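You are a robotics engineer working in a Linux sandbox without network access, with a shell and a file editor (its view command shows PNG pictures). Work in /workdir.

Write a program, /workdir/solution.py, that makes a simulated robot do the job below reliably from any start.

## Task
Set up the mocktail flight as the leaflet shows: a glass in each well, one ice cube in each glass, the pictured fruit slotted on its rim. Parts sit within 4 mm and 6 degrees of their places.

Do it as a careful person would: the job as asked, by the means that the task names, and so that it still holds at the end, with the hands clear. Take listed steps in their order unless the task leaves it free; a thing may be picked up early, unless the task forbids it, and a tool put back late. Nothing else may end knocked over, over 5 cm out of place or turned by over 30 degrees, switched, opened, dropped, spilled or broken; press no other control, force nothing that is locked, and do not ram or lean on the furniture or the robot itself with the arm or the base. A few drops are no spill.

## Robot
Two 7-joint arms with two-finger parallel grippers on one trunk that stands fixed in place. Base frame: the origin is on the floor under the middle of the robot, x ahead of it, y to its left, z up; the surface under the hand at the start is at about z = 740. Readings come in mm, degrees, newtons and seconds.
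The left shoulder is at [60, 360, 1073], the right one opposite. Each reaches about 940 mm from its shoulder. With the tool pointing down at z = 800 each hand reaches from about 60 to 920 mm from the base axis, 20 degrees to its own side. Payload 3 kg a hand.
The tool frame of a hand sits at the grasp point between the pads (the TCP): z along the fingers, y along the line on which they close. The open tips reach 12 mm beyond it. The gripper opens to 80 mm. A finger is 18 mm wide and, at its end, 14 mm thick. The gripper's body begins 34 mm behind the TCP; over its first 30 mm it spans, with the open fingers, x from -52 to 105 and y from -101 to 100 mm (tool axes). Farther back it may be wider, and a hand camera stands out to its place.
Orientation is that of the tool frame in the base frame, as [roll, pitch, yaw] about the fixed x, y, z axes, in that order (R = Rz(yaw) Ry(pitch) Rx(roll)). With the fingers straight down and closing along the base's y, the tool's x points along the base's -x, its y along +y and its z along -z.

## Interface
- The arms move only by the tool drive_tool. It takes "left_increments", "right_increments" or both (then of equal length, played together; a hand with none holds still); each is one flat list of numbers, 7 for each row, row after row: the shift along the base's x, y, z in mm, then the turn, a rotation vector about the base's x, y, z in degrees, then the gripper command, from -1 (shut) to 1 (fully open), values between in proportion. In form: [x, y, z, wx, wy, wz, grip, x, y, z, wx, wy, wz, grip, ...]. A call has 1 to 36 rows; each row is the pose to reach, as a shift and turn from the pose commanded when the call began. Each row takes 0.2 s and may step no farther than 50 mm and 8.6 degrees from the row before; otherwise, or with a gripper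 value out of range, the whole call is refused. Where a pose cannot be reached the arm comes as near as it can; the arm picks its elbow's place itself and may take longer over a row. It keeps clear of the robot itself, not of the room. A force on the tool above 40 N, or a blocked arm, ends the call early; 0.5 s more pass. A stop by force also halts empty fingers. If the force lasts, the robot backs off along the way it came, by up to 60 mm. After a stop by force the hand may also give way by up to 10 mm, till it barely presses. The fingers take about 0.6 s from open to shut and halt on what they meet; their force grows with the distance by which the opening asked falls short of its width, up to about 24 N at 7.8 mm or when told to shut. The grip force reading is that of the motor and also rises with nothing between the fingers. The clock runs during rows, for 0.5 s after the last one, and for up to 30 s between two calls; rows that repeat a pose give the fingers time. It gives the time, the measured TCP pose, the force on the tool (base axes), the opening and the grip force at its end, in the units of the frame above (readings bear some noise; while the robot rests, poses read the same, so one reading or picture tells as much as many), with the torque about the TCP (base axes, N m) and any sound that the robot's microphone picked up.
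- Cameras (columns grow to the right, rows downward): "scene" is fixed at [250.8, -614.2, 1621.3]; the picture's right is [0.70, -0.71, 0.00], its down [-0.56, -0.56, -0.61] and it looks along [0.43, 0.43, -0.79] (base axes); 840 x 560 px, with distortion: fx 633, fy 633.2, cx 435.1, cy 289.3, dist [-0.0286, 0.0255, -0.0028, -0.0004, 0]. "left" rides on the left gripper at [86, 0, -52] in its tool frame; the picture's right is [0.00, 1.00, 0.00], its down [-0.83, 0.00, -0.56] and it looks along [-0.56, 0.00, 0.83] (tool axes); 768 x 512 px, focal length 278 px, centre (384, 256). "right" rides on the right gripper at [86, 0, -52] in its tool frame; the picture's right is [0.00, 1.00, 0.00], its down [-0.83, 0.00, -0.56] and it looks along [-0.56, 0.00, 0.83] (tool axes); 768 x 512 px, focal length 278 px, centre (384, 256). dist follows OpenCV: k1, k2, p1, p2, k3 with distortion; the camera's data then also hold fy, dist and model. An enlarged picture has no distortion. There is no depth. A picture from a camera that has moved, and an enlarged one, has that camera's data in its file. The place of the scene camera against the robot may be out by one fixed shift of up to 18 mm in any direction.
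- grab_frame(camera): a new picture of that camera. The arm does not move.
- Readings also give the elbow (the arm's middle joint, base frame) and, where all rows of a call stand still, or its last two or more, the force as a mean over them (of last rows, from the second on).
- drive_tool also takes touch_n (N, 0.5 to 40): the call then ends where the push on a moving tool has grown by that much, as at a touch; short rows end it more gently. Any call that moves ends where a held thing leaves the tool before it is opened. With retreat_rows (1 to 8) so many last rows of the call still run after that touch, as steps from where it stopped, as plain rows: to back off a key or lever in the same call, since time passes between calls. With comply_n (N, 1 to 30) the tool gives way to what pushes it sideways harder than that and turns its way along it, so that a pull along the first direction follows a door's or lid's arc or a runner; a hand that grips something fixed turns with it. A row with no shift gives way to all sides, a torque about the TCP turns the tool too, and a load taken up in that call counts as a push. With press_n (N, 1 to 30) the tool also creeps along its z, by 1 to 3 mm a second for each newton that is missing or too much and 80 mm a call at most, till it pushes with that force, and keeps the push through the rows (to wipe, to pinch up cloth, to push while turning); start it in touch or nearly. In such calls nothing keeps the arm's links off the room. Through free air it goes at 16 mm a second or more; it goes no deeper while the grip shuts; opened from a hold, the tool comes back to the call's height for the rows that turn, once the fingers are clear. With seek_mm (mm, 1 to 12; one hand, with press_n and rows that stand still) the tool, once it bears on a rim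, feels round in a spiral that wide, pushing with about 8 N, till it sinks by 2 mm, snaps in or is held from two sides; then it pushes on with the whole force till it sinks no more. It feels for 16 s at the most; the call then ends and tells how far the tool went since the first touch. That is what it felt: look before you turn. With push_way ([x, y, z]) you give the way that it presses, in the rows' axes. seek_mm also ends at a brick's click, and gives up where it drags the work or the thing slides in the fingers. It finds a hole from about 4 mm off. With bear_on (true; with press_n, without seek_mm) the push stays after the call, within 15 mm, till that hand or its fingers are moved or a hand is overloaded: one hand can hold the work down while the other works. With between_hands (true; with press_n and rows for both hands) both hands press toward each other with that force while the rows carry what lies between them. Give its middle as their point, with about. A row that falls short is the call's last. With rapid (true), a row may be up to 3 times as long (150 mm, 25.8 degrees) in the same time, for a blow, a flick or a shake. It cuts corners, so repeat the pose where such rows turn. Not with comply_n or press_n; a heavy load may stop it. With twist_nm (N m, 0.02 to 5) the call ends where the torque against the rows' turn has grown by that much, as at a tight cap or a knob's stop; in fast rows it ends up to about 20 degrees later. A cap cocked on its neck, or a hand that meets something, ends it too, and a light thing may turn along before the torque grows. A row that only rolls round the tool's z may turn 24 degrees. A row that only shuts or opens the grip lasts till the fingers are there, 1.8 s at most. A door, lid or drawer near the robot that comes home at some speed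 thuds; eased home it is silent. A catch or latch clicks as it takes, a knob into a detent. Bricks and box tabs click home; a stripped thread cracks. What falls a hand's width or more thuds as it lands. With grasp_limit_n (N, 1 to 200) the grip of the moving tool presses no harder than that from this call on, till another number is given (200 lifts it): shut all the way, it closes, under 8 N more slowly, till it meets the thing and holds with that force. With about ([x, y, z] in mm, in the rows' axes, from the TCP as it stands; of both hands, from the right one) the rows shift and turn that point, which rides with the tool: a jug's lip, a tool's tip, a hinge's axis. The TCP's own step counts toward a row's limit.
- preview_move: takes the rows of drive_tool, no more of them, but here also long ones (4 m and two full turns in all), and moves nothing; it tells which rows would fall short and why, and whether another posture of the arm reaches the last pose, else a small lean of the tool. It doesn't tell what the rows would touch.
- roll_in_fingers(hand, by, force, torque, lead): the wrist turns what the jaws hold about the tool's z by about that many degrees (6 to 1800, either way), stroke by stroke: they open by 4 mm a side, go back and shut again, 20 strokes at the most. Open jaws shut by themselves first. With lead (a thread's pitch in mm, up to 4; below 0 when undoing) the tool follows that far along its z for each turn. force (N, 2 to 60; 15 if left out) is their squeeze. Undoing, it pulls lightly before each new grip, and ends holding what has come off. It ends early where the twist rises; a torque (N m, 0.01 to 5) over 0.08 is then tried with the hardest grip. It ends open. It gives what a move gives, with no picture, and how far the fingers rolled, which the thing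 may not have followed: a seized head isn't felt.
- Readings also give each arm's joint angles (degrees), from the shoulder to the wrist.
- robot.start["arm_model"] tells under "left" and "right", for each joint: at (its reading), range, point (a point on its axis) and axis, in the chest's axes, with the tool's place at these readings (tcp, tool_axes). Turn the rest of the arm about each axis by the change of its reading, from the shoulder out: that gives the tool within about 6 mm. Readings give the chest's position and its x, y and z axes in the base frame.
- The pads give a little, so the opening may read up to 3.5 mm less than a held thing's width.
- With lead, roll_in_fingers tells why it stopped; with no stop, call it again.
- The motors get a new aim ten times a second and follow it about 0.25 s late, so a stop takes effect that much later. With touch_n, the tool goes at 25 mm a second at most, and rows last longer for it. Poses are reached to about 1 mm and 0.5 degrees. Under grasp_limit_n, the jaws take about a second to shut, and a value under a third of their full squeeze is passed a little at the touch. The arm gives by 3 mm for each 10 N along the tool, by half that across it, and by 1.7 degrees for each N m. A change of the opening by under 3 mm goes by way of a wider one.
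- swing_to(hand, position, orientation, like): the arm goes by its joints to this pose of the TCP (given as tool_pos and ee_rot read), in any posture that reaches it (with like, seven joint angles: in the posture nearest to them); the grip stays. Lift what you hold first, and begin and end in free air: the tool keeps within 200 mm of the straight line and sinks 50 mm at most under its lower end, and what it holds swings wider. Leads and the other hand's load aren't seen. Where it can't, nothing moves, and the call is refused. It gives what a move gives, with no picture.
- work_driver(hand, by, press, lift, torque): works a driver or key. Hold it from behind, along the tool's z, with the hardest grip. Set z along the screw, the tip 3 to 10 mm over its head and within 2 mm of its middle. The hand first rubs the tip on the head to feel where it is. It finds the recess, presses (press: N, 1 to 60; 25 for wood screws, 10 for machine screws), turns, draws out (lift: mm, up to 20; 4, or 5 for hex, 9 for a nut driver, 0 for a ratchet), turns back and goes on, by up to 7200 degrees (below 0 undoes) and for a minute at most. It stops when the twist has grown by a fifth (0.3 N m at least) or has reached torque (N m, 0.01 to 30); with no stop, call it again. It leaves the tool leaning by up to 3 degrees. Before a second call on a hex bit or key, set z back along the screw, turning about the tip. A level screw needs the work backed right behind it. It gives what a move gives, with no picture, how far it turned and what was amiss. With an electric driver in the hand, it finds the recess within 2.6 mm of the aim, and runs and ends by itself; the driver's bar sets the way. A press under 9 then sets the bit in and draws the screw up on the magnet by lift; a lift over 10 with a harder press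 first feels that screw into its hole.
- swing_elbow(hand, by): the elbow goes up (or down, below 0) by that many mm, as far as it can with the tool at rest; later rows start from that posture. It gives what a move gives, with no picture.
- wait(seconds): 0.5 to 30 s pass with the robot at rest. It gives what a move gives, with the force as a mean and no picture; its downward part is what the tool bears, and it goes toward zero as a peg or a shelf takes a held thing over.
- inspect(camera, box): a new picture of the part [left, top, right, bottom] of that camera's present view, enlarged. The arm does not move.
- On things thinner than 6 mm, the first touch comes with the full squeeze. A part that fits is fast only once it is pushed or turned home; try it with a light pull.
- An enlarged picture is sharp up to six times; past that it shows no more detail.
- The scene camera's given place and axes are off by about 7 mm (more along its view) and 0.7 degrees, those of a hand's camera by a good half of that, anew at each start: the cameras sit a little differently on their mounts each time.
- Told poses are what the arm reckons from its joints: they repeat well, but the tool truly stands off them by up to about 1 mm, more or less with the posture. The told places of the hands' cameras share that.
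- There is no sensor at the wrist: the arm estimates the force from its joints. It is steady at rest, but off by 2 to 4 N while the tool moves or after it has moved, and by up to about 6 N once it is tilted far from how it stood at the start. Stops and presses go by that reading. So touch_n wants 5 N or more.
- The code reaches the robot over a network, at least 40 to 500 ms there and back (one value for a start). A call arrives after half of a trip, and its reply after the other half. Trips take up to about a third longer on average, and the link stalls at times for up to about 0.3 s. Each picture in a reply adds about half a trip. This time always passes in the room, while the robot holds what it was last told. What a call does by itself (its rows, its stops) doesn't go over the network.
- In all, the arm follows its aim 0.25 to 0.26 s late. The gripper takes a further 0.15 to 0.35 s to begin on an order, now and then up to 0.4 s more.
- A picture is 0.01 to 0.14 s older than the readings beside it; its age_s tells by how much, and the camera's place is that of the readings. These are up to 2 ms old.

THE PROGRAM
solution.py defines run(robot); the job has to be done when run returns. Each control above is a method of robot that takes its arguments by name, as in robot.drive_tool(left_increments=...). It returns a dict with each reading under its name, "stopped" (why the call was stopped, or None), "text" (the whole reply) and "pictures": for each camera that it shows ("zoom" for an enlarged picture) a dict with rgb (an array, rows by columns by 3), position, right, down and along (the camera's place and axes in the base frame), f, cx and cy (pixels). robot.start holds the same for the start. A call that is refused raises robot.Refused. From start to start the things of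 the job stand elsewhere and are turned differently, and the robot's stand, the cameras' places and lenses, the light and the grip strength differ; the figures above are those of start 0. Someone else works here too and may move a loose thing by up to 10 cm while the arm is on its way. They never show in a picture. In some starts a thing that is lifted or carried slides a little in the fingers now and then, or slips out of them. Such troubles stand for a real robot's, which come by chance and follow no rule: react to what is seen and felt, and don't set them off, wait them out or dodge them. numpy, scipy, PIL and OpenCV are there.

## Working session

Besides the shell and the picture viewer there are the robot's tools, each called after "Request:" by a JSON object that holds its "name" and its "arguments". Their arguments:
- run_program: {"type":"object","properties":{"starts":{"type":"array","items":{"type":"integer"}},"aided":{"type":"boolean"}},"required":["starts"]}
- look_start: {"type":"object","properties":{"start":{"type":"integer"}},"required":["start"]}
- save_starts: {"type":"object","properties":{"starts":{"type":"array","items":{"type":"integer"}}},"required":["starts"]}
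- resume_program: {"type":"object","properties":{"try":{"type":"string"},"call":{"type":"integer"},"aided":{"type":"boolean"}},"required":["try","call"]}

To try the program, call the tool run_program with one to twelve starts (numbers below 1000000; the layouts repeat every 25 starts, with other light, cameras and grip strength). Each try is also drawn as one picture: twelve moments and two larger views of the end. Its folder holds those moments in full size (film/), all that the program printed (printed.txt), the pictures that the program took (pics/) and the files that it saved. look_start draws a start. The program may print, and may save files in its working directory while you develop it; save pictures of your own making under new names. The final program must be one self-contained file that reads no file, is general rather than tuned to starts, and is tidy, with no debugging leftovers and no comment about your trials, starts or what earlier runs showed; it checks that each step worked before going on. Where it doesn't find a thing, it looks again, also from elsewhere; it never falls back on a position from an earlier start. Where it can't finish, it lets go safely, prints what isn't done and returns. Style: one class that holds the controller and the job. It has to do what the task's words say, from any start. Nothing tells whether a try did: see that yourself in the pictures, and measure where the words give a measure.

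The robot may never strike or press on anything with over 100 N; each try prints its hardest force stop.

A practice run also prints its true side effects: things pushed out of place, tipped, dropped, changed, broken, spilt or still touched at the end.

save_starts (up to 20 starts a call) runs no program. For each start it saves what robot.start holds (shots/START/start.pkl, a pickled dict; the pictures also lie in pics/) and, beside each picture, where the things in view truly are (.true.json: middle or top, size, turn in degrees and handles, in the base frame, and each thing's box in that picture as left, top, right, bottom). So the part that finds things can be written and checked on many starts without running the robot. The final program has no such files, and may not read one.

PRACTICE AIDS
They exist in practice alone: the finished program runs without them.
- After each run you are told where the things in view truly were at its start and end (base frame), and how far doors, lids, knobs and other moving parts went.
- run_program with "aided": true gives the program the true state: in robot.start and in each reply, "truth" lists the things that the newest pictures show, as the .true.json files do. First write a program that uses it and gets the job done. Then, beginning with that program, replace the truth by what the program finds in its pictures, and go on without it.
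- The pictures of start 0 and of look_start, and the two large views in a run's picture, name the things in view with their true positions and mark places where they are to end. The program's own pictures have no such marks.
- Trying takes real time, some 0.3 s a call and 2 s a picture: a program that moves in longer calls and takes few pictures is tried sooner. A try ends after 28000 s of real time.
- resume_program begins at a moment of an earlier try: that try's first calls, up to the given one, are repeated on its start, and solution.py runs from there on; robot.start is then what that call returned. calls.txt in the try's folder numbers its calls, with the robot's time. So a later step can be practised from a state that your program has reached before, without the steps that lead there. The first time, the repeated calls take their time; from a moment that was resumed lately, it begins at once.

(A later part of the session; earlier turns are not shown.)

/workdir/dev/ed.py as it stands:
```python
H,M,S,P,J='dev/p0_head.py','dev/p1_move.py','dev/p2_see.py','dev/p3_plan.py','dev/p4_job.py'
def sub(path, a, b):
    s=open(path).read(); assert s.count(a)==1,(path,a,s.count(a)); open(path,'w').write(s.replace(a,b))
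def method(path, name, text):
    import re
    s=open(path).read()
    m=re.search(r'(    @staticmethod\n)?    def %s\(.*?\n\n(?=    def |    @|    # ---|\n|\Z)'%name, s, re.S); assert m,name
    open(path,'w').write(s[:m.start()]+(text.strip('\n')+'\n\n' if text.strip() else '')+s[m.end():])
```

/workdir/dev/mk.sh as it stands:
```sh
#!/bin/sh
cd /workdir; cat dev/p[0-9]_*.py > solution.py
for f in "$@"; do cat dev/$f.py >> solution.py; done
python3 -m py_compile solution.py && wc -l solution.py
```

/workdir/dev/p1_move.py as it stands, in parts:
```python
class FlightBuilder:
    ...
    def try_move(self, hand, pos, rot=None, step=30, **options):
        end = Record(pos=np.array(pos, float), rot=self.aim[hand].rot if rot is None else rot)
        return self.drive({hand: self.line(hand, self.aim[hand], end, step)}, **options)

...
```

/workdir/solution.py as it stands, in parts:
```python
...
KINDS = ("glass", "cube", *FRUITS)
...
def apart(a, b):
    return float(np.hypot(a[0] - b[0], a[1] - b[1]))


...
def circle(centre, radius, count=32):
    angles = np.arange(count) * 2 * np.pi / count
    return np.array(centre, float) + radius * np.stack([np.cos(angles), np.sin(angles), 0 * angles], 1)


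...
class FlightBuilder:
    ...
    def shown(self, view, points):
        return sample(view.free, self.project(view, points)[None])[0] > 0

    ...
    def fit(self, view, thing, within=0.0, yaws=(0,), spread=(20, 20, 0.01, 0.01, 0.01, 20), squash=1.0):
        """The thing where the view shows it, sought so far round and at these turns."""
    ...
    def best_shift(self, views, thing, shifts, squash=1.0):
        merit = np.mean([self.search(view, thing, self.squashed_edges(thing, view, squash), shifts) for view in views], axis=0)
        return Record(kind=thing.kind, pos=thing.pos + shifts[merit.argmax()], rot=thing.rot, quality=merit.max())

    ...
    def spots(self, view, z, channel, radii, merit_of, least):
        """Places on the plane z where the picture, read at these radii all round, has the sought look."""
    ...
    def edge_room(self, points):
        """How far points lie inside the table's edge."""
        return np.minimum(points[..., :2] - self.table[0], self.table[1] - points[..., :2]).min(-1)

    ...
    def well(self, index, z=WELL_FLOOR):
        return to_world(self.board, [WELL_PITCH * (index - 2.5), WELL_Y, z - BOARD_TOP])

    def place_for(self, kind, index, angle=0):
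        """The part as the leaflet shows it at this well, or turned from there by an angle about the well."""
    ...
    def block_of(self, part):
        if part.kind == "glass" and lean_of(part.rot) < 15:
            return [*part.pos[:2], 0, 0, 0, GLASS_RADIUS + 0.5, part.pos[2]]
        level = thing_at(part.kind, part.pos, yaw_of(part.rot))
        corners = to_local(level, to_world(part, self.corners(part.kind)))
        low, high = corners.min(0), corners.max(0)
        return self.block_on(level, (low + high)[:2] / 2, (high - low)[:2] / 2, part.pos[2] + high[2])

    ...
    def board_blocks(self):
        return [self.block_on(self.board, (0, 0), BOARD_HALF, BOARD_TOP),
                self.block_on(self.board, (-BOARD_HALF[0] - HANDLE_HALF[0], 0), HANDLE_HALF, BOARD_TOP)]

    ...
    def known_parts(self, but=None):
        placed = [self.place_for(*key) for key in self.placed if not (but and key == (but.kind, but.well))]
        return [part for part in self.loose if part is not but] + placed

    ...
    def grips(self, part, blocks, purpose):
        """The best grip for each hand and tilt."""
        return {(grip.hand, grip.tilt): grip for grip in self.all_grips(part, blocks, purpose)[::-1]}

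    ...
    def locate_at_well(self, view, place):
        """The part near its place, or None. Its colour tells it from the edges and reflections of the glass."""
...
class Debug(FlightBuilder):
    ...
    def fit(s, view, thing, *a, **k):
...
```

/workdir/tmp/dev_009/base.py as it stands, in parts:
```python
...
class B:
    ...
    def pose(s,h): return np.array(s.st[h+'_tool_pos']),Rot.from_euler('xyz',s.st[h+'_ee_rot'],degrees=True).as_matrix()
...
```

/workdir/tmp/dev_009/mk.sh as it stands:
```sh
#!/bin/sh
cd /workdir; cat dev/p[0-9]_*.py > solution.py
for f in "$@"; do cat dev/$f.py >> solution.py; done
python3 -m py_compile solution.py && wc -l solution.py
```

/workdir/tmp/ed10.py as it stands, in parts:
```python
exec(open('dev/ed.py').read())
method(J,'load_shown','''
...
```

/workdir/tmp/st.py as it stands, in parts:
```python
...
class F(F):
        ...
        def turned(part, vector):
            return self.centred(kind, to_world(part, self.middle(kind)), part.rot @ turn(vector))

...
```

```bash
cd /workdir && sed -n 331,610p dev/p2_see.py; sh dev/mk.sh; awk 'length>120' solution.py | wc -l; awk 'length>130' solution.py | wc -l; python3 -m pyflakes solution.py; python3 -c "import black" 
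```

```text
        sights = [(view, self.edges_of(self.board, view)) for view in views]
        pads, pad_views = self.pad_edges(), [self.unmasked(view) for view in pad_views]

        def board(p):
            return thing_at("board", self.board.pos + [p[0], p[1], 0], yaw_of(self.board.rot) + p[2])

        def scene(p):
            def fixed(view):
                return self.corrected(view, p[first[view.hand]:][:6])
            return ([(fixed(view), board(p), rows) for view, rows in sights]
                    + [(fixed(view), view.tool, pads) for view in pad_views])

        p = np.zeros(15)
        for reach in (5, 3, 2, 1, 0.7):
            p = self.align(scene, p, np.array([20, 20, 5] + [5, 5, 5, 0.5, 0.5, 0.5] * 2), reach)
        self.board = board(p)
        for hand in SIDE:
            self.camera_fix[hand] = self.camera_fix[hand] + p[first[hand]:][:6]

    def best_fit(self, views, thing, **options):
        """The best fit among the views that show the thing most fully and squarely, marked down if no other agrees."""
        def merit(view):
            rows = self.edges_of(thing, view)
            return self.shown(view, to_world(thing, rows[:, :3])).mean() - apart(view.eye, thing.pos) / 1500

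        fits = []
        for view in sorted(views, key=merit)[::-1][:4]:
            fits.append(self.fit(view, thing, **options))
            best = max(fits, key=lambda fit: fit.quality + 0.3 * fit.seen)
            if len(fits) > 1 and best.quality < 0.5:
                break
        second = max((fit.quality for fit in fits if fit is not best and apart(fit.pos, best.pos) < 4), default=0.3)
        best.quality = (2 * best.quality + second) / 3
        return best

    def find_board(self, views):
        cells, image = self.mosaic(views, BOARD_TOP)
        rough = self.find_rectangle(cells, np.clip((self.warmth(image) - 0.2) / 0.3, 0, 1), BOARD_HALF, "board")
        ways = [thing_at("board", rough.pos, yaw_of(rough.rot) + half_turn) for half_turn in (0, 180)]
        if self.placed:
            ways = [max(ways, key=lambda way: way.rot[:, 0] @ self.board.rot[:, 0])]
        board = max((self.best_fit(views, way, within=6, yaws=(-1, 0, 1)) for way in ways), key=lambda b: b.quality)
        return board if rough.quality > 0.25 and board.quality > 0.35 else None

    def find_furnishings(self, views):
        """Notes the table's outline, the rack, the tray and the leaflet."""
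        cells, image = self.mosaic(views, RACK_TOP)
        warmth, light = self.warmth(image), image.mean(-1)
        inner = (abs(cells[..., 0] - 780) < 200) & (abs(cells[..., 1]) < 450) & (light > 0)
        cloth = np.percentile(warmth[inner], 30)
        blue = cv2.morphologyEx(np.uint8((warmth < cloth + 0.14) & (light > 0)), cv2.MORPH_OPEN, np.ones((7, 7)))
        rows, columns = (np.flatnonzero(blue.mean(axis) > 0.2)[[0, -1]] for axis in (1, 0))
        self.table = cells[rows, columns, :2]
        on_table = self.edge_room(cells) > 6
        beside_board = (abs(to_local(self.board, cells)[..., :2]) > np.add(BOARD_HALF, 6)).any(-1)
        bare = np.clip((warmth - cloth - 0.08) / 0.2, 0, 1) * on_table * beside_board
        shade = np.log((image[..., 0] + 5) / np.median(image[..., 0][blue > 0]))

        rough = self.find_rectangle(cells, bare * np.clip(shade / 0.3 + 0.3, 0, 1), RACK_HALF, "rack")
        rack = self.best_fit(views, rough, within=6, yaws=(-2, -1, 0, 1, 2))
        if rough.quality > 0.25 and rack.quality > 0.35:
            self.rack = rack

        behind = cells[..., 0] > self.board.pos[0] + 40
        paper = cv2.morphologyEx(((bare > 0.6) & (shade > 0.35) & behind).astype(np.uint8), cv2.MORPH_OPEN, np.ones((5, 5)))
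        count, labels, stats, _ = cv2.connectedComponentsWithStats(cv2.dilate(paper, np.ones((3, 3))))
        if count > 1 and stats[1:, cv2.CC_STAT_WIDTH].max() > 60:
            sheet = labels == 1 + stats[1:, cv2.CC_STAT_AREA].argmax()
            columns = np.flatnonzero(sheet.any(0))
            front = cells[sheet[:, columns].argmax(0), columns]
            middle = front[len(front) // 4:-(len(front) // 4)]
            line = np.polyfit(middle[:, 1], middle[:, 0], 1)
            foot = front[abs(np.polyval(line, front[:, 1]) - front[:, 0]) < 12]
            if len(foot) > 40:
                self.leaflet = thing_at("leaflet", foot.mean(0), -np.degrees(np.arctan(line[0])))
                self.leaflet.half_width = apart(foot[0], foot[-1]) / 2 + 4

        metal = np.clip((warmth - cloth - 0.08) / 0.1, 0, 1) * on_table * beside_board
        if self.rack:
            metal *= (abs(to_local(self.rack, cells)[..., :2]) > np.add(RACK_HALF, 6)).any(-1)
        if self.leaflet:
            metal *= to_local(self.leaflet, cells)[..., 0] < -10
        tray = self.find_rectangle(cells, metal, TRAY_HALF, "tray")
        if tray.quality > 0.2:
            self.tray = tray

    def spots(self, view, z, channel, radii, merit_of, least):
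        """Places on the plane z where the picture, read at these radii all round, has the sought look."""
        reach = 1.3 * (view.eye[2] - z)
        cells = self.plane(view.eye[0] + np.array([-0.7, 0.8]) * reach, view.eye[1] + np.array([-1, 1]) * reach, z, 1.0)
        pixels = self.project(view, cells)
        image = np.log(sample(cv2.GaussianBlur(channel, (0, 0), 0.6), pixels) + 12)
        image[sample(view.free, pixels) == 0] = np.nan
        merit = np.zeros(image.shape)
        for direction in circle([0, 0, 0], 1, 24)[:, :2]:
            rings = [np.roll(image, tuple(-np.round(direction * radius).astype(int)), (0, 1)) for radius in radii]
            merit += np.nan_to_num(np.clip(merit_of(*rings), -0.3, 1)) / 24
        return cells[(merit > least) & (merit == maximum_filter(merit, 21))]

    @staticmethod
    def distinct(things, gap):
        kept = []
        for thing in sorted(things, key=lambda t: -t.quality):
            if all(apart(thing.pos, other.pos) > gap for other in kept):
                kept.append(thing)
        return kept

    def edge_room(self, points):
        """How far points lie inside the table's edge."""
        return np.minimum(points[..., :2] - self.table[0], self.table[1] - points[..., :2]).min(-1)

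    def ground(self, point):
        """Height of the surface on which a thing at this place lies."""
        for base, half, z in ((self.board, BOARD_HALF, BOARD_TOP), (self.rack, RACK_HALF, RACK_TOP),
                              (self.tray, TRAY_HALF, TRAY_FLOOR)):
            if base and (abs(to_local(base, point)[:2]) < half).all():
                return z
        return TABLE

    def find_glasses(self, views):
        """The glasses that stand on the table, or on the board beside its wells, by their dark rims."""
        def rim_merit(inside, rim, outside):
            return (np.minimum(inside, outside) - rim) / 0.2

        rough = [thing_at("glass", spot) for view in views for z in (TABLE, BOARD_TOP)[:1 + ("glass" in self.astray)]
                 for spot in self.spots(view, z + GLASS_HEIGHT, view.rgb.mean(-1), (20.5, 24, 27.5), rim_merit, 0.4)
                 if self.edge_room(spot) > 0 and abs(self.ground(spot) - z) < 10]
        fits = [self.best_fit(views, glass, within=4) for glass in self.distinct(rough, 5)]
        return self.distinct([glass for glass in fits if glass.quality > 0.6], 45)

    def is_icy(self, view, cube):
        colour = self.colour_at(view, to_world(cube, lattice((-6, 0, 6), (-6, 0, 6), (8,))))
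        return colour.min() > 0.68 * colour.max() and colour.min() > 60

    def find_cubes(self, views):
        """The cubes that lie in the open, as small white patches."""
        def patch_merit(middle, inside, outside):
            return (np.minimum(middle, inside) - outside) / 0.7

        rough = []
        for view in views:
            whiteness = cv2.GaussianBlur(view.rgb.min(-1), (0, 0), 1.5)
            rough += [thing_at("cube", at_height(spot, self.ground(spot) + CUBE_HALF[2]))
                      for spot in self.spots(view, TABLE + 13, whiteness, (0, 7, 21), patch_merit, 0.33)
                      if self.edge_room(spot) > -10 and self.is_icy(view, thing_at("cube", spot - 3 * UP))]
        fits = [self.best_fit(views, cube, within=7, yaws=range(-45, 45, 10)) for cube in self.distinct(rough, 7)]
        return self.distinct([cube for cube in fits if cube.quality > 0.87], 20)

    def fruit_likeness(self, view, fruit, shifts):
        """How well the colours of peel and flesh suit this fruit, for each shift of it; not a number where hidden."""
        profile = self.fruit_profile(fruit.kind)
        top = profile[(abs(profile[:, 1]) < 17) & (profile[:, 2] > 0)]
        eye = unit(to_local(fruit, view.eye))
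        face = [np.sign(eye[0]) * FRUIT_HALF_THICKNESS, 0, 0]
        patches = ((np.vstack([top + [x, 0, 0] for x in (-2, 2)]), FRUITS[fruit.kind].peel, eye[2] > 0.5),
                   (np.vstack([top * share + face for share in (0.3, 0.55)]), FRUITS[fruit.kind].flesh, abs(eye[0]) > 0.4))
        likeness = []
        for points, colour, faces_eye in patches:
            pixels = self.project(view, to_world(fruit, points) + shifts[:, None])
            match = self.colour_match(sample(view.rgb, pixels), colour).mean(1)
            likeness.append(np.where(faces_eye & (sample(view.free, pixels) > 0).all(1), match, np.nan))
        return likeness

    @staticmethod
    def colour_match(rgb, colour):
        """Near one where the hue is that of the colour, with leeway in brightness and saturation."""
        off = cv2.cvtColor(np.float32(rgb) / 255, cv2.COLOR_RGB2HSV) - colour
        leeway = 25 if colour[0] > 70 else 13
        return np.exp(-(wrap(off[..., 0], 360) / leeway) ** 2 - (off[..., 1] / 0.3) ** 2 - (off[..., 2] / 0.45) ** 2)

    def find_fruits(self, views):
        """The fruit on the rack's fins, by their colours and outlines."""
        if not self.rack:
            return []
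        shifts = np.outer(np.arange(-FIN_HALF, FIN_HALF + 1), self.rack.rot[:, 0])
        found = []
        for kind, y in product(filter(self.wanted, FRUITS), FIN_YS):
            fruit = thing_at(kind, at_height(to_world(self.rack, [0, y, 0]), FIN_TOP), yaw_of(self.rack.rot))
            looks = np.array([self.fruit_likeness(view, fruit, shifts)
                              for view in views if apart(view.eye, fruit.pos) < 380])
            merit = ((np.nansum(looks, 0) + 0.1) / (np.isfinite(looks).sum(0) + 0.3)).prod(0)
            for peak in np.flatnonzero((merit > 0.06) & (merit == maximum_filter(merit, 15))):
                fit = self.best_fit(views, thing_at(kind, fruit.pos + shifts[peak], yaw_of(fruit.rot)), within=4)
                if fit.quality > 0.55:
                    found.append((merit[peak] * fit.quality ** 2, fit))
        fruits = []
        for _, fit in sorted(found, key=lambda pair: -pair[0]):
            if all(fit.kind != other.kind and apart(fit.pos, other.pos) > 14 for other in fruits):
                fruits.append(fit)
        return fruits

    def unexplained(self, view):
        """In place of a view's colours, how unlike they are to the surfaces known to be there; known parts are masked out."""
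        def box_round(frame, half, top, x=0.0):
            return to_world(frame, lattice((x - half[0], x + half[0]), (-half[1], half[1]), (TABLE, top)) - frame.pos * UP)

        known = [to_world(part, self.corners(part.kind)) for part in self.known_parts()]
        known += [to_world(self.board, circle([WELL_PITCH * (well - 2.5), PICTURE_Y, 0], 15)) for well in range(6)]
        if self.leaflet:
            known.append(box_round(self.leaflet, (100, self.leaflet.half_width + 20), TABLE + 30, 90))
        for corners in known:
            view = self.without(view, corners)
        bases = ((self.board, BOARD_HALF, BOARD_TOP), (self.board, HANDLE_HALF, BOARD_TOP, -BOARD_HALF[0] - HANDLE_HALF[0]),
                 (self.rack, RACK_HALF, FIN_TOP), (self.tray, TRAY_HALF, TRAY_TOP))
        soft = cv2.blur(view.rgb, (3, 3)) + 8
        hues, unlike = np.log(soft[..., ::2] / soft[..., 1:2]), np.full(view.free.shape, np.inf, np.float32)
        for corners in [lattice(*self.table.T, (TABLE,))] + [box_round(*base) for base in bases if base[0]]:
            inside = view.free > self.without(view, corners).free
            if inside.any():
                unlike[inside] = np.minimum(unlike[inside], np.hypot(*(hues[inside] - np.median(hues[inside], axis=0)).T))
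        return Record(**{**vars(view), "rgb": np.nan_to_num(unlike, posinf=0), "free": np.uint8(np.isfinite(unlike))})

    def strange_spots(self, views, kind):
        """Points at which the views agree on something unexplained that may be such a part, the plainest first."""
        heights, size, faintest = ((25, 46), 3.5, 0.1) if kind == "glass" else (range(5, 110, 8), 2.5, 0.3)
        cells = np.array([self.plane(*self.table.T, TABLE + height, 4.0) for height in heights])
        total, weight = 0, 0.3
        for view in map(self.unexplained, views):
            pixels = self.project(view, cells)
            unlike, free = (np.array([sample(image, layer) for layer in pixels]) for image in (view.rgb, view.free))
            share = free * np.exp(-((cells - view.eye)[..., :2] ** 2).sum(-1) / 300 ** 2)
            total, weight = total + share * np.clip(unlike / faintest - 0.4, 0, 1), weight + share
        merit = gaussian_filter(total / weight * (self.edge_room(cells) > 12), (0, size, size))
        peaks = (merit > 0.15) & (merit == maximum_filter(merit, 9))
        return cells[peaks][np.argsort(-merit[peaks])]

    def fit_stray(self, views, kind, point):
        """A lying glass, or a fruit in any attitude, with its middle near this point."""
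        def best_of(rots, middle, shifts):
            trials = [self.best_shift(soft, part_round(kind, middle, rot), shifts) for rot in rots]
            fits = [self.refine(views, trial, (6, 6, 6, 12, 12, 12))
                    for trial in sorted(trials, key=lambda trial: -trial.quality)[:4]]
            for fit in fits:
                sunk = TABLE - 2 - to_world(fit, self.corners(kind))[:, 2].min()
                fit.quality = (fit.quality + self.best_shift(soft, fit, np.zeros((1, 3))).quality) / 2 - max(sunk, 0) / 40
            return max(fits, key=lambda fit: fit.quality)

        views = sorted(views, key=lambda view: apart(view.eye, point) / 400 - self.shown(view, circle(point, 25)).mean())[:4]
        views = [self.hazed(view) if kind == "glass" else view for view in views]
        soft = [self.blurred(view, 2.5 * view.f / np.linalg.norm(point - view.eye)) for view in views]
        if kind == "glass":
            grounds = [self.ground(spot) for spot in circle(point, 60, 12)]
            propped = [(65, TABLE + 9), (103, TABLE + 8)] if np.ptp(grounds) else []
            roughs = [best_of([leaning(heading, lean) for heading in range(0, 360, 12)],
                              at_height(point, ground + GLASS_RADIUS), lattice(*[range(-28, 29, 4)] * 2, (0,)))
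                      for lean, ground in [(87, self.ground(point)), *propped]]
        else:
            attitudes = ((0, range(0, 180, 15)), (25, range(0, 360, 20)), (55, range(0, 360, 30)), (90, range(0, 360, 15)))
            rolls = range(0, 360, 30) if FRUITS[kind].wedge else (0,)
            roughs = [best_of([leaning(heading, lean, roll) for heading in headings for roll in (rolls if lean < 90 else (0,))],
                              point, lattice(*[range(-12, 13, 4)] * 3)) for lean, headings in attitudes]
        rolls = [turn([roll, 0, 0]) for roll in range(0, 360, 180 if kind == "glass" else 10)]
        return max((best_of(rough.rot @ rolls, middle_of(rough), lattice(*[(-2, 0, 2)] * 3)) for rough in roughs),
                   key=lambda fit: fit.quality)

    def flesh_share(self, views, fruit):
        """How much of a fruit's faces shows the colour of its flesh."""
        inside = np.vstack([self.fruit_profile(fruit.kind) * share for share in (0.3, 0.5, 0.7)])
        inside, matches = inside[(abs(inside[:, 1]) > 5) | (inside[:, 2] > 2)], [0.5]
        for view in views:
            facing = unit(to_local(fruit, view.eye))[0]
            points = to_world(fruit, inside + [np.sign(facing) * FRUIT_HALF_THICKNESS, 0, 0])
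            match = self.colour_match(sample(view.rgb, self.project(view, points)[None]), FRUITS[fruit.kind].flesh)[0]
            matches += list(match[self.shown(view, points) & (abs(facing) > 0.25)] > 0.15)
        return np.mean(matches)

    def find_stray(self, views, kind, likely=None):
        """A lying glass or a fruit, at a likely point or wherever else it has come to be, or None."""
        spots = [likely] * (likely is not None) + list(self.strange_spots(views, kind)[:12 if kind == "glass" else 3])
        fits = []
        for spot in spots:
            fits.append(self.fit_stray(views, kind, spot))
            if kind in FRUITS:
                fits[-1].quality *= 0.4 + 0.45 * self.flesh_share(views, fits[-1])
            if fits[-1].quality > 0.72:
                break
        return max((fit for fit in fits if fit.quality > 0.5), key=lambda fit: fit.quality, default=None)

2041 solution.py
48
5
python3.13: No module named pyflakes
Traceback (most recent call last):
  File "<string>", line 1, in <module>
    import black
ModuleNotFoundError: No module named 'black'
```

```bash
cd /workdir && wc -l solution.py && sh dev/mk.sh && python -c "import ast;ast.parse(open('solution.py').read())" && awk 'length>120{c++}END{print c}' solution.py && awk 'length>120{print FILENAME":"FNR": "length}' dev/p*.py | head -60; cat dev/mk.sh
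```

```text
2041 solution.py
2041 solution.py
48
dev/p1_move.py:73: 122
dev/p1_move.py:94: 127
dev/p1_move.py:106: 129
dev/p1_move.py:167: 122
dev/p1_move.py:180: 125
dev/p2_see.py:34: 122
dev/p2_see.py:226: 129
dev/p2_see.py:271: 126
dev/p2_see.py:275: 127
dev/p2_see.py:292: 132
dev/p2_see.py:311: 122
dev/p2_see.py:395: 124
dev/p2_see.py:486: 123
dev/p2_see.py:523: 126
dev/p2_see.py:525: 123
dev/p2_see.py:533: 124
dev/p2_see.py:540: 122
dev/p2_see.py:565: 122
dev/p2_see.py:568: 125
dev/p2_see.py:578: 123
dev/p2_see.py:580: 128
dev/p3_plan.py:72: 121
dev/p3_plan.py:83: 129
dev/p3_plan.py:152: 129
dev/p3_plan.py:173: 124
dev/p3_plan.py:179: 126
dev/p3_plan.py:185: 129
dev/p3_plan.py:194: 128
dev/p3_plan.py:220: 124
dev/p3_plan.py:261: 121
dev/p3_plan.py:328: 121
dev/p3_plan.py:332: 121
dev/p3_plan.py:363: 131
dev/p3_plan.py:393: 122
dev/p3_plan.py:440: 122
dev/p3_plan.py:455: 131
dev/p3_plan.py:461: 121
dev/p4_job.py:54: 123
dev/p4_job.py:108: 125
dev/p4_job.py:144: 130
dev/p4_job.py:154: 125
dev/p4_job.py:239: 125
dev/p4_job.py:345: 125
dev/p4_job.py:356: 133
dev/p4_job.py:361: 121
dev/p4_job.py:366: 121
dev/p4_job.py:408: 126
dev/p4_job.py:456: 132
#!/bin/sh
cd /workdir; cat dev/p[0-9]_*.py > solution.py
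for f in "$@"; do cat dev/$f.py >> solution.py; done
python3 -m py_compile solution.py && wc -l solution.py
```

```bash
cd /workdir && mkdir -p bak5 && cp dev/p*.py solution.py bak5/ && awk 'length>120{print FILENAME":"FNR":"$0}' dev/p*.py | sed 's/^dev\/p\([0-9]\)_[a-z]*.py/\1/'; tail -8 dev/p0_head.py | cat -A | cut -c1-100; head -8 dev/p1_move.py
```

```text
1:73:        return min(0.72 * self.span[hand], self.span[hand] - 4) < self.state[hand + "_grip_width"] < self.span[hand] + 1.5
1:94:        """Sinks through these heights over a pose, steering by the readings so that a point of the tool keeps over its aim."""
1:106:        if self.state["stopped"] or apart(self.aim[hand].pos, end.pos) > 20 or not self.try_move(hand, end.pos, end.rot, step=5):
1:167:            if self.try_move(hand, at_height(aim.pos, pos[2] + 40), tool_rot(self.winding(hand, aim.rot), tilt), step=18):
1:180:        """Takes an empty hand to a pose. If its wrist folds the wrong way there, it comes again from its working posture."""
2:34:        return Record(**{**vars(view), "rgb": cv2.merge([np.maximum(whiteness, 0)] * 3), "free": view.free & (1 - glare)})
2:226:        return Record(pixels=pixels + outward * offset[:, None], outward=outward, span=span, scale=scale, seen=seen, sharp=sharp,
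2:271:            thing = max((self.best_shift([soft], trial, shifts, squash) for trial in trials), key=lambda trial: trial.quality)
2:275:        merit = np.mean([self.search(view, thing, self.squashed_edges(thing, view, squash), shifts) for view in views], axis=0)
2:292:            change = self.align(lambda c: [(view, posed(c), rows) for view, rows in sights], change, np.array(spread, float), reach)
2:311:            for axis, reach, band in ((0, a, cv2.blur(turned, (2 * b - 9, 3))), (1, b, cv2.blur(turned, (3, 2 * a - 9)))):
2:395:        paper = cv2.morphologyEx(((bare > 0.6) & (shade > 0.35) & behind).astype(np.uint8), cv2.MORPH_OPEN, np.ones((5, 5)))
2:486:                   (np.vstack([top * share + face for share in (0.3, 0.55)]), FRUITS[fruit.kind].flesh, abs(eye[0]) > 0.4))
2:523:        """In place of a view's colours, how unlike they are to the surfaces known to be there; known parts are masked out."""
2:525:            return to_world(frame, lattice((x - half[0], x + half[0]), (-half[1], half[1]), (TABLE, top)) - frame.pos * UP)
2:533:        bases = ((self.board, BOARD_HALF, BOARD_TOP), (self.board, HANDLE_HALF, BOARD_TOP, -BOARD_HALF[0] - HANDLE_HALF[0]),
2:540:                unlike[inside] = np.minimum(unlike[inside], np.hypot(*(hues[inside] - np.median(hues[inside], axis=0)).T))
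2:565:                fit.quality = (fit.quality + self.best_shift(soft, fit, np.zeros((1, 3))).quality) / 2 - max(sunk, 0) / 40
2:568:        views = sorted(views, key=lambda view: apart(view.eye, point) / 400 - self.shown(view, circle(point, 25)).mean())[:4]
2:578:            attitudes = ((0, range(0, 180, 15)), (25, range(0, 360, 20)), (55, range(0, 360, 30)), (90, range(0, 360, 15)))
2:580:            roughs = [best_of([leaning(heading, lean, roll) for heading in headings for roll in (rolls if lean < 90 else (0,))],
3:72:                blocks += [self.block_on(self.tray, np.multiply(middle, (a, b)), half, TRAY_TOP) for middle, half in rim]
3:83:        return np.array(self.furnishing_blocks() + self.board_blocks() + [self.block_of(part) for part in self.known_parts(but)])
3:152:            strains = {hand: max(self.strain(hand, pos, rot), self.strain(hand, at_height(pos, rim + 88), rot)) for hand in SIDE}
3:173:        a, b = min(pairs, key=lambda pair: pair[0].cost + pair[1].cost + abs(pair[1].heading - pair[0].heading - angle) / 3)
3:179:        legs = [Record(pick=picks[key], put=puts[key], cost=picks[key].cost + puts[key].cost) for key in picks if key in puts]
3:185:        return [place for place in places if all(apart(place.pos, other.pos) > 30 for other in self.loose if other.kind != kind)]
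3:194:            if room[k] > least and self.edge_room(spots[k]) > least + 20 and all(apart(spots[k], spot) > 44 for spot in chosen):
3:220:                plans.append(Record(part=part, way=[(leg, rest), (onward, goal)], cost=leg.cost + onward.cost + RELAY_COST))
3:261:        stops = [Record(pos=at_height(pose.pos, z), rot=pose.rot) for pose, z in zip(poses, ramps.max(1, initial=floor))]
3:328:                grips.append(Record(hand=hand, pose=pose, tilt=tilt, width=width, opening=opening, held=held, cost=cost))
3:332:        """Of moves that are given as grip, place and drawback, the cheapest one that the hand has room and reach for."""
3:363:                    moves.append((grip, Record(kind=kind, pos=pos, rot=turned, well=None), (lean / 22) ** 2 + 20 * abs(rot[2, 1])))
3:393:        """How hard a cube or a lying fruit is to take. The fruit has to be turned next, so it needs a choice of grips."""
3:440:        """The web by which the board is best pulled, the grip on it, and points of the space that arm and board sweep."""
3:455:                    plans.append(Record(web=web, grip=grip, swept=swept, cost=grip.cost + 3 * abs(between - 2.5) + 2 * in_the_way))
3:461:        poses = [(at_height(place.pos, TABLE + 100) - [pull, 0, 0], tool_rot(yaw_of(place.rot), 38)) for place in places]
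4:54:        self.loose = [part for kind in KINDS for part in [part for part in found if part.kind == kind][:self.wanted(kind)]]
4:108:            guesses = [Record(kind="cube", pos=part.pos, rot=yawed(yaw_of(part.rot)) @ turn([0, tip, 0])) for tip in (0, 90)]
4:144:        self.go_to(hand, at_height(part.pos, self.cruise(hand)), tool_rot(grip.heading, grip.tilt), self.width_of(part.kind) + 26)
4:154:        """Looks from above at the way from a part to its place, while there are glasses that may have been moved into it."""
4:239:        """Notes how the part lies in the fingers now, if need be against another background; returns the view without it."""
4:345:        found = next(filter(None, (self.locate_at_well(view, self.place_for(kind, index, angle)) for angle in angles)), None)
4:356:        """The level shift that takes a part to its place. The rim holds a fruit's slot, so that it can only be off along the rim."""
4:361:        """How far a part sits from its place, going by its glass or by its well, and by how much it has to be turned."""
4:366:        """The best grip on a part at its well. The farther the hand leans, the better its camera sees into the glass."""
4:408:            if not self.drive({hand: [Record(pos=pos, rot=turn(axis * share / 3) @ rot) for share in (1, 2, 3, 3, 2, 1, 0)]}):
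4:456:        """Carries out a step of the job. After a mishap it looks at the table anew and tries again, unless that keeps recurring."""
    return np.hstack([corners[side] + share[:, None] * sides[side], unit(sides)[side], np.tile(tint,
$
$
def sample(image, pixels):$
    pixels = np.asarray(pixels, np.float32)$
    return cv2.remap(image, pixels[..., 0], pixels[..., 1], cv2.INTER_LINEAR, borderMode=cv2.BORDER_
$
$

class FlightBuilder:
    """The controller of the two arms, and the job. A step that doesn't work out raises RuntimeError."""

    def __init__(self, robot):
        self.robot, self.state = robot, robot.start
        self.aim = {hand: self.tool(hand) for hand in SIDE}
        self.opening = {hand: 80.0 for hand in SIDE}
```

```bash
cd /workdir && cat > tmp/wrap.py <<'EOF'
import glob, io, tokenize, ast
docs = {
'Sinks through these heights over a pose, steering by the readings so that a point of the tool keeps over its aim.':'Sinks through these heights over a pose, steering so that a point of the tool keeps over its aim.',
'Takes an empty hand to a pose. If its wrist folds the wrong way there, it comes again from its working posture.':'Takes an empty hand to a pose. If its wrist folds the wrong way, it comes again from its working posture.',
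"In place of a view's colours, how unlike they are to the surfaces known to be there; known parts are masked out.":"A view that shows how unlike its colours are to the surfaces known to be there, with known parts masked.",
'Of moves that are given as grip, place and drawback, the cheapest one that the hand has room and reach for.':'Of moves given as grip, place and drawback, the cheapest one that the hand has room and reach for.',
'The web by which the board is best pulled, the grip on it, and points of the space that arm and board sweep.':'The web by which the board is best pulled, the grip on it, and the space that arm and board sweep.',
'Looks from above at the way from a part to its place, while there are glasses that may have been moved into it.':'Looks from above at the way from a part to its place, while glasses may have been moved into it.',
'Notes how the part lies in the fingers now, if need be against another background; returns the view without it.':'Notes how the part lies in the fingers, if need be against another background; returns the view around it.',
"The level shift that takes a part to its place. The rim holds a fruit's slot, so that it can only be off along the rim.":"The level shift that takes a part to its place. A slotted fruit can only be off along the rim.",
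'How far a part sits from its place, going by its glass or by its well, and by how much it has to be turned.':'How far a part sits from its place, going by its glass or its well, and by how much it has to be turned.',
'The best grip on a part at its well. The farther the hand leans, the better its camera sees into the glass.':'The best grip on a part at its well. The more the hand leans, the better its camera sees into the glass.',
'Carries out a step of the job. After a mishap it looks at the table anew and tries again, unless that keeps recurring.':'Does a step of the job. After a mishap it looks at the table anew and tries again, unless that recurs.',
}
hand = {
'        return min(0.72 * self.span[hand], self.span[hand] - 4) < self.state[hand + "_grip_width"] < self.span[hand] + 1.5':
'        span = self.span[hand]\n        return min(0.72 * span, span - 4) < self.state[hand + "_grip_width"] < span + 1.5',
'        if self.state["stopped"] or apart(self.aim[hand].pos, end.pos) > 20 or not self.try_move(hand, end.pos, end.rot, step=5):':
'        if (self.state["stopped"] or apart(self.aim[hand].pos, end.pos) > 20\n                or not self.try_move(hand, end.pos, end.rot, step=5)):',
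'            if room[k] > least and self.edge_room(spots[k]) > least + 20 and all(apart(spots[k], spot) > 44 for spot in chosen):':
'            if (room[k] > least and self.edge_room(spots[k]) > least + 20\n                    and all(apart(spots[k], spot) > 44 for spot in chosen)):',
'                fit.quality = (fit.quality + self.best_shift(soft, fit, np.zeros((1, 3))).quality) / 2 - max(sunk, 0) / 40':
'                fit.quality = ((fit.quality + self.best_shift(soft, fit, np.zeros((1, 3))).quality) / 2\n                               - max(sunk, 0) / 40)',
}
def wrap(line):
    stack, cands, q = [], [], None
    for i,c in enumerate(line):
        if q:
            if c==q: q=None
            continue
        if c in '"\'': q=c; continue
        if c in '([{': stack.append(i)
        elif c in ')]}':
            if stack: stack.pop()
        elif c==' ' and stack and i<=120:
            rest=line[i+1:]
            kw = rest.startswith(('for ','if '))
            if (line[i-1]==',' or kw) and stack[-1]+1+len(rest)<=120:
                cands.append((len(stack)*30-(25 if kw else 0)+abs(i-95)*0.5, i, stack[-1]+1))
    _,i,ind=min(cands)
    return line[:i]+'\n'+' '*ind+line[i+1:]
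for p in sorted(glob.glob('dev/p[0-9]_*.py')):
    out=[]
    for line in open(p).read().split('\n'):
        if len(line)>120:
            s=line.strip()
            if s.startswith('"""'): line=line.replace(s[3:-3],docs[s[3:-3]])
            elif line in hand: line=hand[line]
            else:
                line=wrap(line); print(line)
        out.append(line)
    open(p,'w').write('\n'.join(out))
s=open('dev/p1_move.py').read().lstrip('\n'); open('dev/p1_move.py','w').write(s)
EOF
python tmp/wrap.py; sh dev/mk.sh; awk 'length>120{print FILENAME":"FNR":"$0}' dev/p*.py
cat > tmp/unused.py <<'EOF'
import ast,re,builtins,difflib
src=open('solution.py').read(); t=ast.parse(src)
for n in ast.walk(t):
    names=[]
    if isinstance(n,ast.FunctionDef): names=[n.name]
    if isinstance(n,(ast.Import,ast.ImportFrom)): names=[a.asname or a.name for a in n.names]
    for x in names:
        if len(re.findall(r'\b'+x+r'\b',src))<2: print('unused',x)
for n in t.body:
    if isinstance(n,ast.Assign):
        for x in ast.walk(n):
            if isinstance(x,ast.Name) and isinstance(x.ctx,ast.Store) and len(re.findall(r'\b'+x.id+r'\b',src))<2: print('unused const',x.id)
glob=set(dir(builtins))
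for n in t.body:
    if isinstance(n,(ast.FunctionDef,ast.ClassDef)): glob.add(n.name)
    elif isinstance(n,(ast.Import,ast.ImportFrom)): glob|={a.asname or a.name for a in n.names}
    else: glob|={x.id for x in ast.walk(n) if isinstance(x,ast.Name) and isinstance(x.ctx,ast.Store)}
cls=[n for n in t.body if isinstance(n,ast.ClassDef)]
print([c.name for c in cls])
fs=[n for n in t.body if isinstance(n,ast.FunctionDef)]+[n for c in cls for n in c.body if isinstance(n,ast.FunctionDef)]
meths={n.name for c in cls for n in c.body if isinstance(n,ast.FunctionDef)}
attrs={x.attr for x in ast.walk(t) if isinstance(x,ast.Attribute) and isinstance(x.ctx,ast.Store)}
for f in fs:
    st={x.id for x in ast.walk(f) if isinstance(x,ast.Name) and isinstance(x.ctx,ast.Store)}|{x.arg for x in ast.walk(f) if isinstance(x,ast.arg)}|{x.name for x in ast.walk(f) if isinstance(x,(ast.FunctionDef,ast.ExceptHandler)) and x is not f}
    ld={x.id for x in ast.walk(f) if isinstance(x,ast.Name) and isinstance(x.ctx,ast.Load)}
    if ld-st-glob: print('undefined',f.name,ld-st-glob)
    if st-ld-{'_','self',None}: print('unused local',f.name,st-ld-{'_','self',None})
    for x in ast.walk(f):
        if isinstance(x,ast.Attribute) and isinstance(x.value,ast.Name) and x.value.id=='self' and x.attr not in meths|attrs: print('no attr',f.name,x.attr)
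a=ast.unparse(ast.parse(open('bak5/solution.py').read())).split('\n'); b=ast.unparse(t).split('\n')
print([l[:150] for l in difflib.unified_diff(a,b,n=0,lineterm='') if l[0] in '+-' and '"""' not in l])
EOF
python tmp/unused.py
```

```text
            if self.try_move(hand, at_height(aim.pos, pos[2] + 40), tool_rot(self.winding(hand, aim.rot), tilt),
                             step=18):
        return Record(**{**vars(view), "rgb": cv2.merge([np.maximum(whiteness, 0)] * 3),
                         "free": view.free & (1 - glare)})
        return Record(pixels=pixels + outward * offset[:, None], outward=outward, span=span,
                      scale=scale, seen=seen, sharp=sharp,
            thing = max((self.best_shift([soft], trial, shifts, squash) for trial in trials),
                        key=lambda trial: trial.quality)
        merit = np.mean([self.search(view, thing, self.squashed_edges(thing, view, squash), shifts)
                         for view in views], axis=0)
            change = self.align(lambda c: [(view, posed(c), rows) for view, rows in sights],
                                change, np.array(spread, float), reach)
            for axis, reach, band in ((0, a, cv2.blur(turned, (2 * b - 9, 3))),
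                                      (1, b, cv2.blur(turned, (3, 2 * a - 9)))):
        paper = cv2.morphologyEx(((bare > 0.6) & (shade > 0.35) & behind).astype(np.uint8),
                                 cv2.MORPH_OPEN, np.ones((5, 5)))
                   (np.vstack([top * share + face for share in (0.3, 0.55)]), FRUITS[fruit.kind].flesh,
                    abs(eye[0]) > 0.4))
            return to_world(frame,
                            lattice((x - half[0], x + half[0]), (-half[1], half[1]), (TABLE, top)) - frame.pos * UP)
        bases = ((self.board, BOARD_HALF, BOARD_TOP),
                 (self.board, HANDLE_HALF, BOARD_TOP, -BOARD_HALF[0] - HANDLE_HALF[0]),
                unlike[inside] = np.minimum(unlike[inside],
                                            np.hypot(*(hues[inside] - np.median(hues[inside], axis=0)).T))
        views = sorted(views, key=lambda view: apart(view.eye, point) / 400 - self.shown(view,
                                                                                         circle(point, 25)).mean())[:4]
            attitudes = ((0, range(0, 180, 15)), (25, range(0, 360, 20)), (55, range(0, 360, 30)),
                         (90, range(0, 360, 15)))
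            roughs = [best_of([leaning(heading, lean, roll) for heading in headings
                               for roll in (rolls if lean < 90 else (0,))],
                blocks += [self.block_on(self.tray, np.multiply(middle, (a, b)), half, TRAY_TOP)
                           for middle, half in rim]
        return np.array(self.furnishing_blocks() + self.board_blocks() + [self.block_of(part)
                                                                          for part in self.known_parts(but)])
            strains = {hand: max(self.strain(hand, pos, rot), self.strain(hand, at_height(pos, rim + 88), rot))
                       for hand in SIDE}
        a, b = min(pairs,
                   key=lambda pair: pair[0].cost + pair[1].cost + abs(pair[1].heading - pair[0].heading - angle) / 3)
        legs = [Record(pick=picks[key], put=puts[key], cost=picks[key].cost + puts[key].cost)
                for key in picks if key in puts]
        return [place for place in places
                if all(apart(place.pos, other.pos) > 30 for other in self.loose if other.kind != kind)]
                plans.append(Record(part=part, way=[(leg, rest), (onward, goal)],
                                    cost=leg.cost + onward.cost + RELAY_COST))
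        stops = [Record(pos=at_height(pose.pos, z), rot=pose.rot)
                 for pose, z in zip(poses, ramps.max(1, initial=floor))]
                grips.append(Record(hand=hand, pose=pose, tilt=tilt, width=width, opening=opening,
                                    held=held, cost=cost))
                    moves.append((grip, Record(kind=kind, pos=pos, rot=turned, well=None),
                                  (lean / 22) ** 2 + 20 * abs(rot[2, 1])))
2059 solution.py
dev/p3_plan.py:72:                blocks += [self.block_on(self.tray, np.multiply(middle, (a, b)), half, TRAY_TOP) for middle, half in rim]
dev/p3_plan.py:83:        return np.array(self.furnishing_blocks() + self.board_blocks() + [self.block_of(part) for part in self.known_parts(but)])
dev/p3_plan.py:152:            strains = {hand: max(self.strain(hand, pos, rot), self.strain(hand, at_height(pos, rim + 88), rot)) for hand in SIDE}
dev/p3_plan.py:173:        a, b = min(pairs, key=lambda pair: pair[0].cost + pair[1].cost + abs(pair[1].heading - pair[0].heading - angle) / 3)
dev/p3_plan.py:179:        legs = [Record(pick=picks[key], put=puts[key], cost=picks[key].cost + puts[key].cost) for key in picks if key in puts]
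dev/p3_plan.py:185:        return [place for place in places if all(apart(place.pos, other.pos) > 30 for other in self.loose if other.kind != kind)]
dev/p3_plan.py:194:            if room[k] > least and self.edge_room(spots[k]) > least + 20 and all(apart(spots[k], spot) > 44 for spot in chosen):
dev/p3_plan.py:220:                plans.append(Record(part=part, way=[(leg, rest), (onward, goal)], cost=leg.cost + onward.cost + RELAY_COST))
dev/p3_plan.py:261:        stops = [Record(pos=at_height(pose.pos, z), rot=pose.rot) for pose, z in zip(poses, ramps.max(1, initial=floor))]
dev/p3_plan.py:328:                grips.append(Record(hand=hand, pose=pose, tilt=tilt, width=width, opening=opening, held=held, cost=cost))
dev/p3_plan.py:332:        """Of moves that are given as grip, place and drawback, the cheapest one that the hand has room and reach for."""
dev/p3_plan.py:363:                    moves.append((grip, Record(kind=kind, pos=pos, rot=turned, well=None), (lean / 22) ** 2 + 20 * abs(rot[2, 1])))
dev/p3_plan.py:393:        """How hard a cube or a lying fruit is to take. The fruit has to be turned next, so it needs a choice of grips."""
dev/p3_plan.py:440:        """The web by which the board is best pulled, the grip on it, and points of the space that arm and board sweep."""
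dev/p3_plan.py:455:                    plans.append(Record(web=web, grip=grip, swept=swept, cost=grip.cost + 3 * abs(between - 2.5) + 2 * in_the_way))
dev/p3_plan.py:461:        poses = [(at_height(place.pos, TABLE + 100) - [pull, 0, 0], tool_rot(yaw_of(place.rot), 38)) for place in places]
dev/p4_job.py:54:        self.loose = [part for kind in KINDS for part in [part for part in found if part.kind == kind][:self.wanted(kind)]]
dev/p4_job.py:108:            guesses = [Record(kind="cube", pos=part.pos, rot=yawed(yaw_of(part.rot)) @ turn([0, tip, 0])) for tip in (0, 90)]
dev/p4_job.py:144:        self.go_to(hand, at_height(part.pos, self.cruise(hand)), tool_rot(grip.heading, grip.tilt), self.width_of(part.kind) + 26)
dev/p4_job.py:154:        """Looks from above at the way from a part to its place, while there are glasses that may have been moved into it."""
dev/p4_job.py:239:        """Notes how the part lies in the fingers now, if need be against another background; returns the view without it."""
dev/p4_job.py:345:        found = next(filter(None, (self.locate_at_well(view, self.place_for(kind, index, angle)) for angle in angles)), None)
dev/p4_job.py:356:        """The level shift that takes a part to its place. The rim holds a fruit's slot, so that it can only be off along the rim."""
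dev/p4_job.py:361:        """How far a part sits from its place, going by its glass or by its well, and by how much it has to be turned."""
dev/p4_job.py:366:        """The best grip on a part at its well. The farther the hand leans, the better its camera sees into the glass."""
dev/p4_job.py:408:            if not self.drive({hand: [Record(pos=pos, rot=turn(axis * share / 3) @ rot) for share in (1, 2, 3, 3, 2, 1, 0)]}):
dev/p4_job.py:456:        """Carries out a step of the job. After a mishap it looks at the table anew and tries again, unless that keeps recurring."""
unused run
unused __init__
['FlightBuilder']
['--- ', '+++ ', "-        return min(0.72 * self.span[hand], self.span[hand] - 4) < self.state[hand + '_grip_width'] < self.span[hand] + 1.5", '+        span = self.span[hand]', "+        return min(0.72 * span, span - 4) < self.state[hand + '_grip_width'] < span + 1.5"]Traceback (most recent call last):
  File "/workdir/tmp/wrap.py", line 47, in <module>
    if s.startswith('"""'): line=line.replace(s[3:-3],docs[s[3:-3]])
                                                      ~~~~^^^^^^^^^
KeyError: 'How hard a cube or a lying fruit is to take. The fruit has to be turned next, so it needs a choice of grips.'
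```

```bash
cd /workdir && python - <<'EOF'
exec(open('dev/ed.py').read())
sub(P,'How hard a cube or a lying fruit is to take. The fruit has to be turned next, so it needs a choice of grips.','How hard a cube or a lying fruit is to take. The fruit is turned next, so it needs a choice of grips.')
sub(P,'self.board_blocks() + [self.block_of(part) for part in self.known_parts(but)])','self.board_blocks()\n                        + [self.block_of(part) for part in self.known_parts(but)])')
sub(S,'''views = sorted(views, key=lambda view: apart(view.eye, point) / 400 - self.shown(view,
                                                                                         circle(point, 25)).mean())[:4]''','''views = sorted(views,
                       key=lambda view: apart(view.eye, point) / 400 - self.shown(view, circle(point, 25)).mean())[:4]''')
sub(J,'self.loose = [part for kind in KINDS for part in [part for part in found','self.loose = [part for kind in KINDS\n                      for part in [part for part in found')
sub(J,'''        found = next(filter(None, (self.locate_at_well(view, self.place_for(kind, index, angle)) for angle in angles)), None)''','''        fits = (self.locate_at_well(view, self.place_for(kind, index, angle)) for angle in angles)
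        found = next(filter(None, fits), None)''')
EOF
python tmp/wrap.py | tail -14; sh dev/mk.sh; awk 'length>120{print FILENAME":"FNR":"$0}' dev/p*.py; python tmp/unused.py; grep -n "fits = (self.locate_at_well" -B8 -A8 solution.py
```

```text
                grips.append(Record(hand=hand, pose=pose, tilt=tilt, width=width, opening=opening,
                                    held=held, cost=cost))
                    moves.append((grip, Record(kind=kind, pos=pos, rot=turned, well=None),
                                  (lean / 22) ** 2 + 20 * abs(rot[2, 1])))
                    plans.append(Record(web=web, grip=grip, swept=swept,
                                        cost=grip.cost + 3 * abs(between - 2.5) + 2 * in_the_way))
        poses = [(at_height(place.pos, TABLE + 100) - [pull, 0, 0], tool_rot(yaw_of(place.rot), 38))
                 for place in places]
            guesses = [Record(kind="cube", pos=part.pos, rot=yawed(yaw_of(part.rot)) @ turn([0, tip, 0]))
                       for tip in (0, 90)]
        self.go_to(hand, at_height(part.pos, self.cruise(hand)), tool_rot(grip.heading, grip.tilt),
                   self.width_of(part.kind) + 26)
            if not self.drive({hand: [Record(pos=pos, rot=turn(axis * share / 3) @ rot)
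                                      for share in (1, 2, 3, 3, 2, 1, 0)]}):
2076 solution.py
unused run
unused __init__
['FlightBuilder']
['--- ', '+++ ', "-        return min(0.72 * self.span[hand], self.span[hand] - 4) < self.state[hand + '_grip_width'] < self.span[hand] + 1.5", '+        span = self.span[hand]', "+        return min(0.72 * span, span - 4) < self.state[hand + '_grip_width'] < span + 1.5", '-        found = next(filter(None, (self.locate_at_well(view, self.place_for(kind, index, angle)) for angle in angles)), None)', '+        fits = (self.locate_at_well(view, self.place_for(kind, index, angle)) for angle in angles)', '+        found = next(filter(None, fits), None)']
1807-        place = self.place_for(kind, index)
1808-        poses = [(hand, at_height(place.pos - rot @ self.mount[hand].pos, self.cruise(hand) + 6), rot)
1809-                 for hand in SIDE for rot in (tool_rot(yaw_of(place.rot), 34),)]
1810-        hand, pos, rot = min(poses, key=lambda pose: self.strain(*pose) + apart(self.aim[pose[0]].pos, pose[1]) / 100)
1811-        self.go_to(hand, pos, rot, 80.0)
1812-        view = self.look(hand, at=place.pos)
1813-        self.check_board(view)
1814-        angles = sorted(range(-180, 180, 18), key=abs) if kind in FRUITS else (0,)
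1815:        fits = (self.locate_at_well(view, self.place_for(kind, index, angle)) for angle in angles)
1816-        found = next(filter(None, fits), None)
1817-        if not found:
1818-            self.placed.discard((kind, index))
1819-            return None, self.place_shown(view, kind, index)
1820-        self.placed.add((kind, index))
1821-        self.loose = [part for part in self.loose if apart(part.pos, found.pos) > 20]
1822-        if kind in FRUITS:
1823-            view = self.without(view, to_world(found, self.corners(kind)))
```

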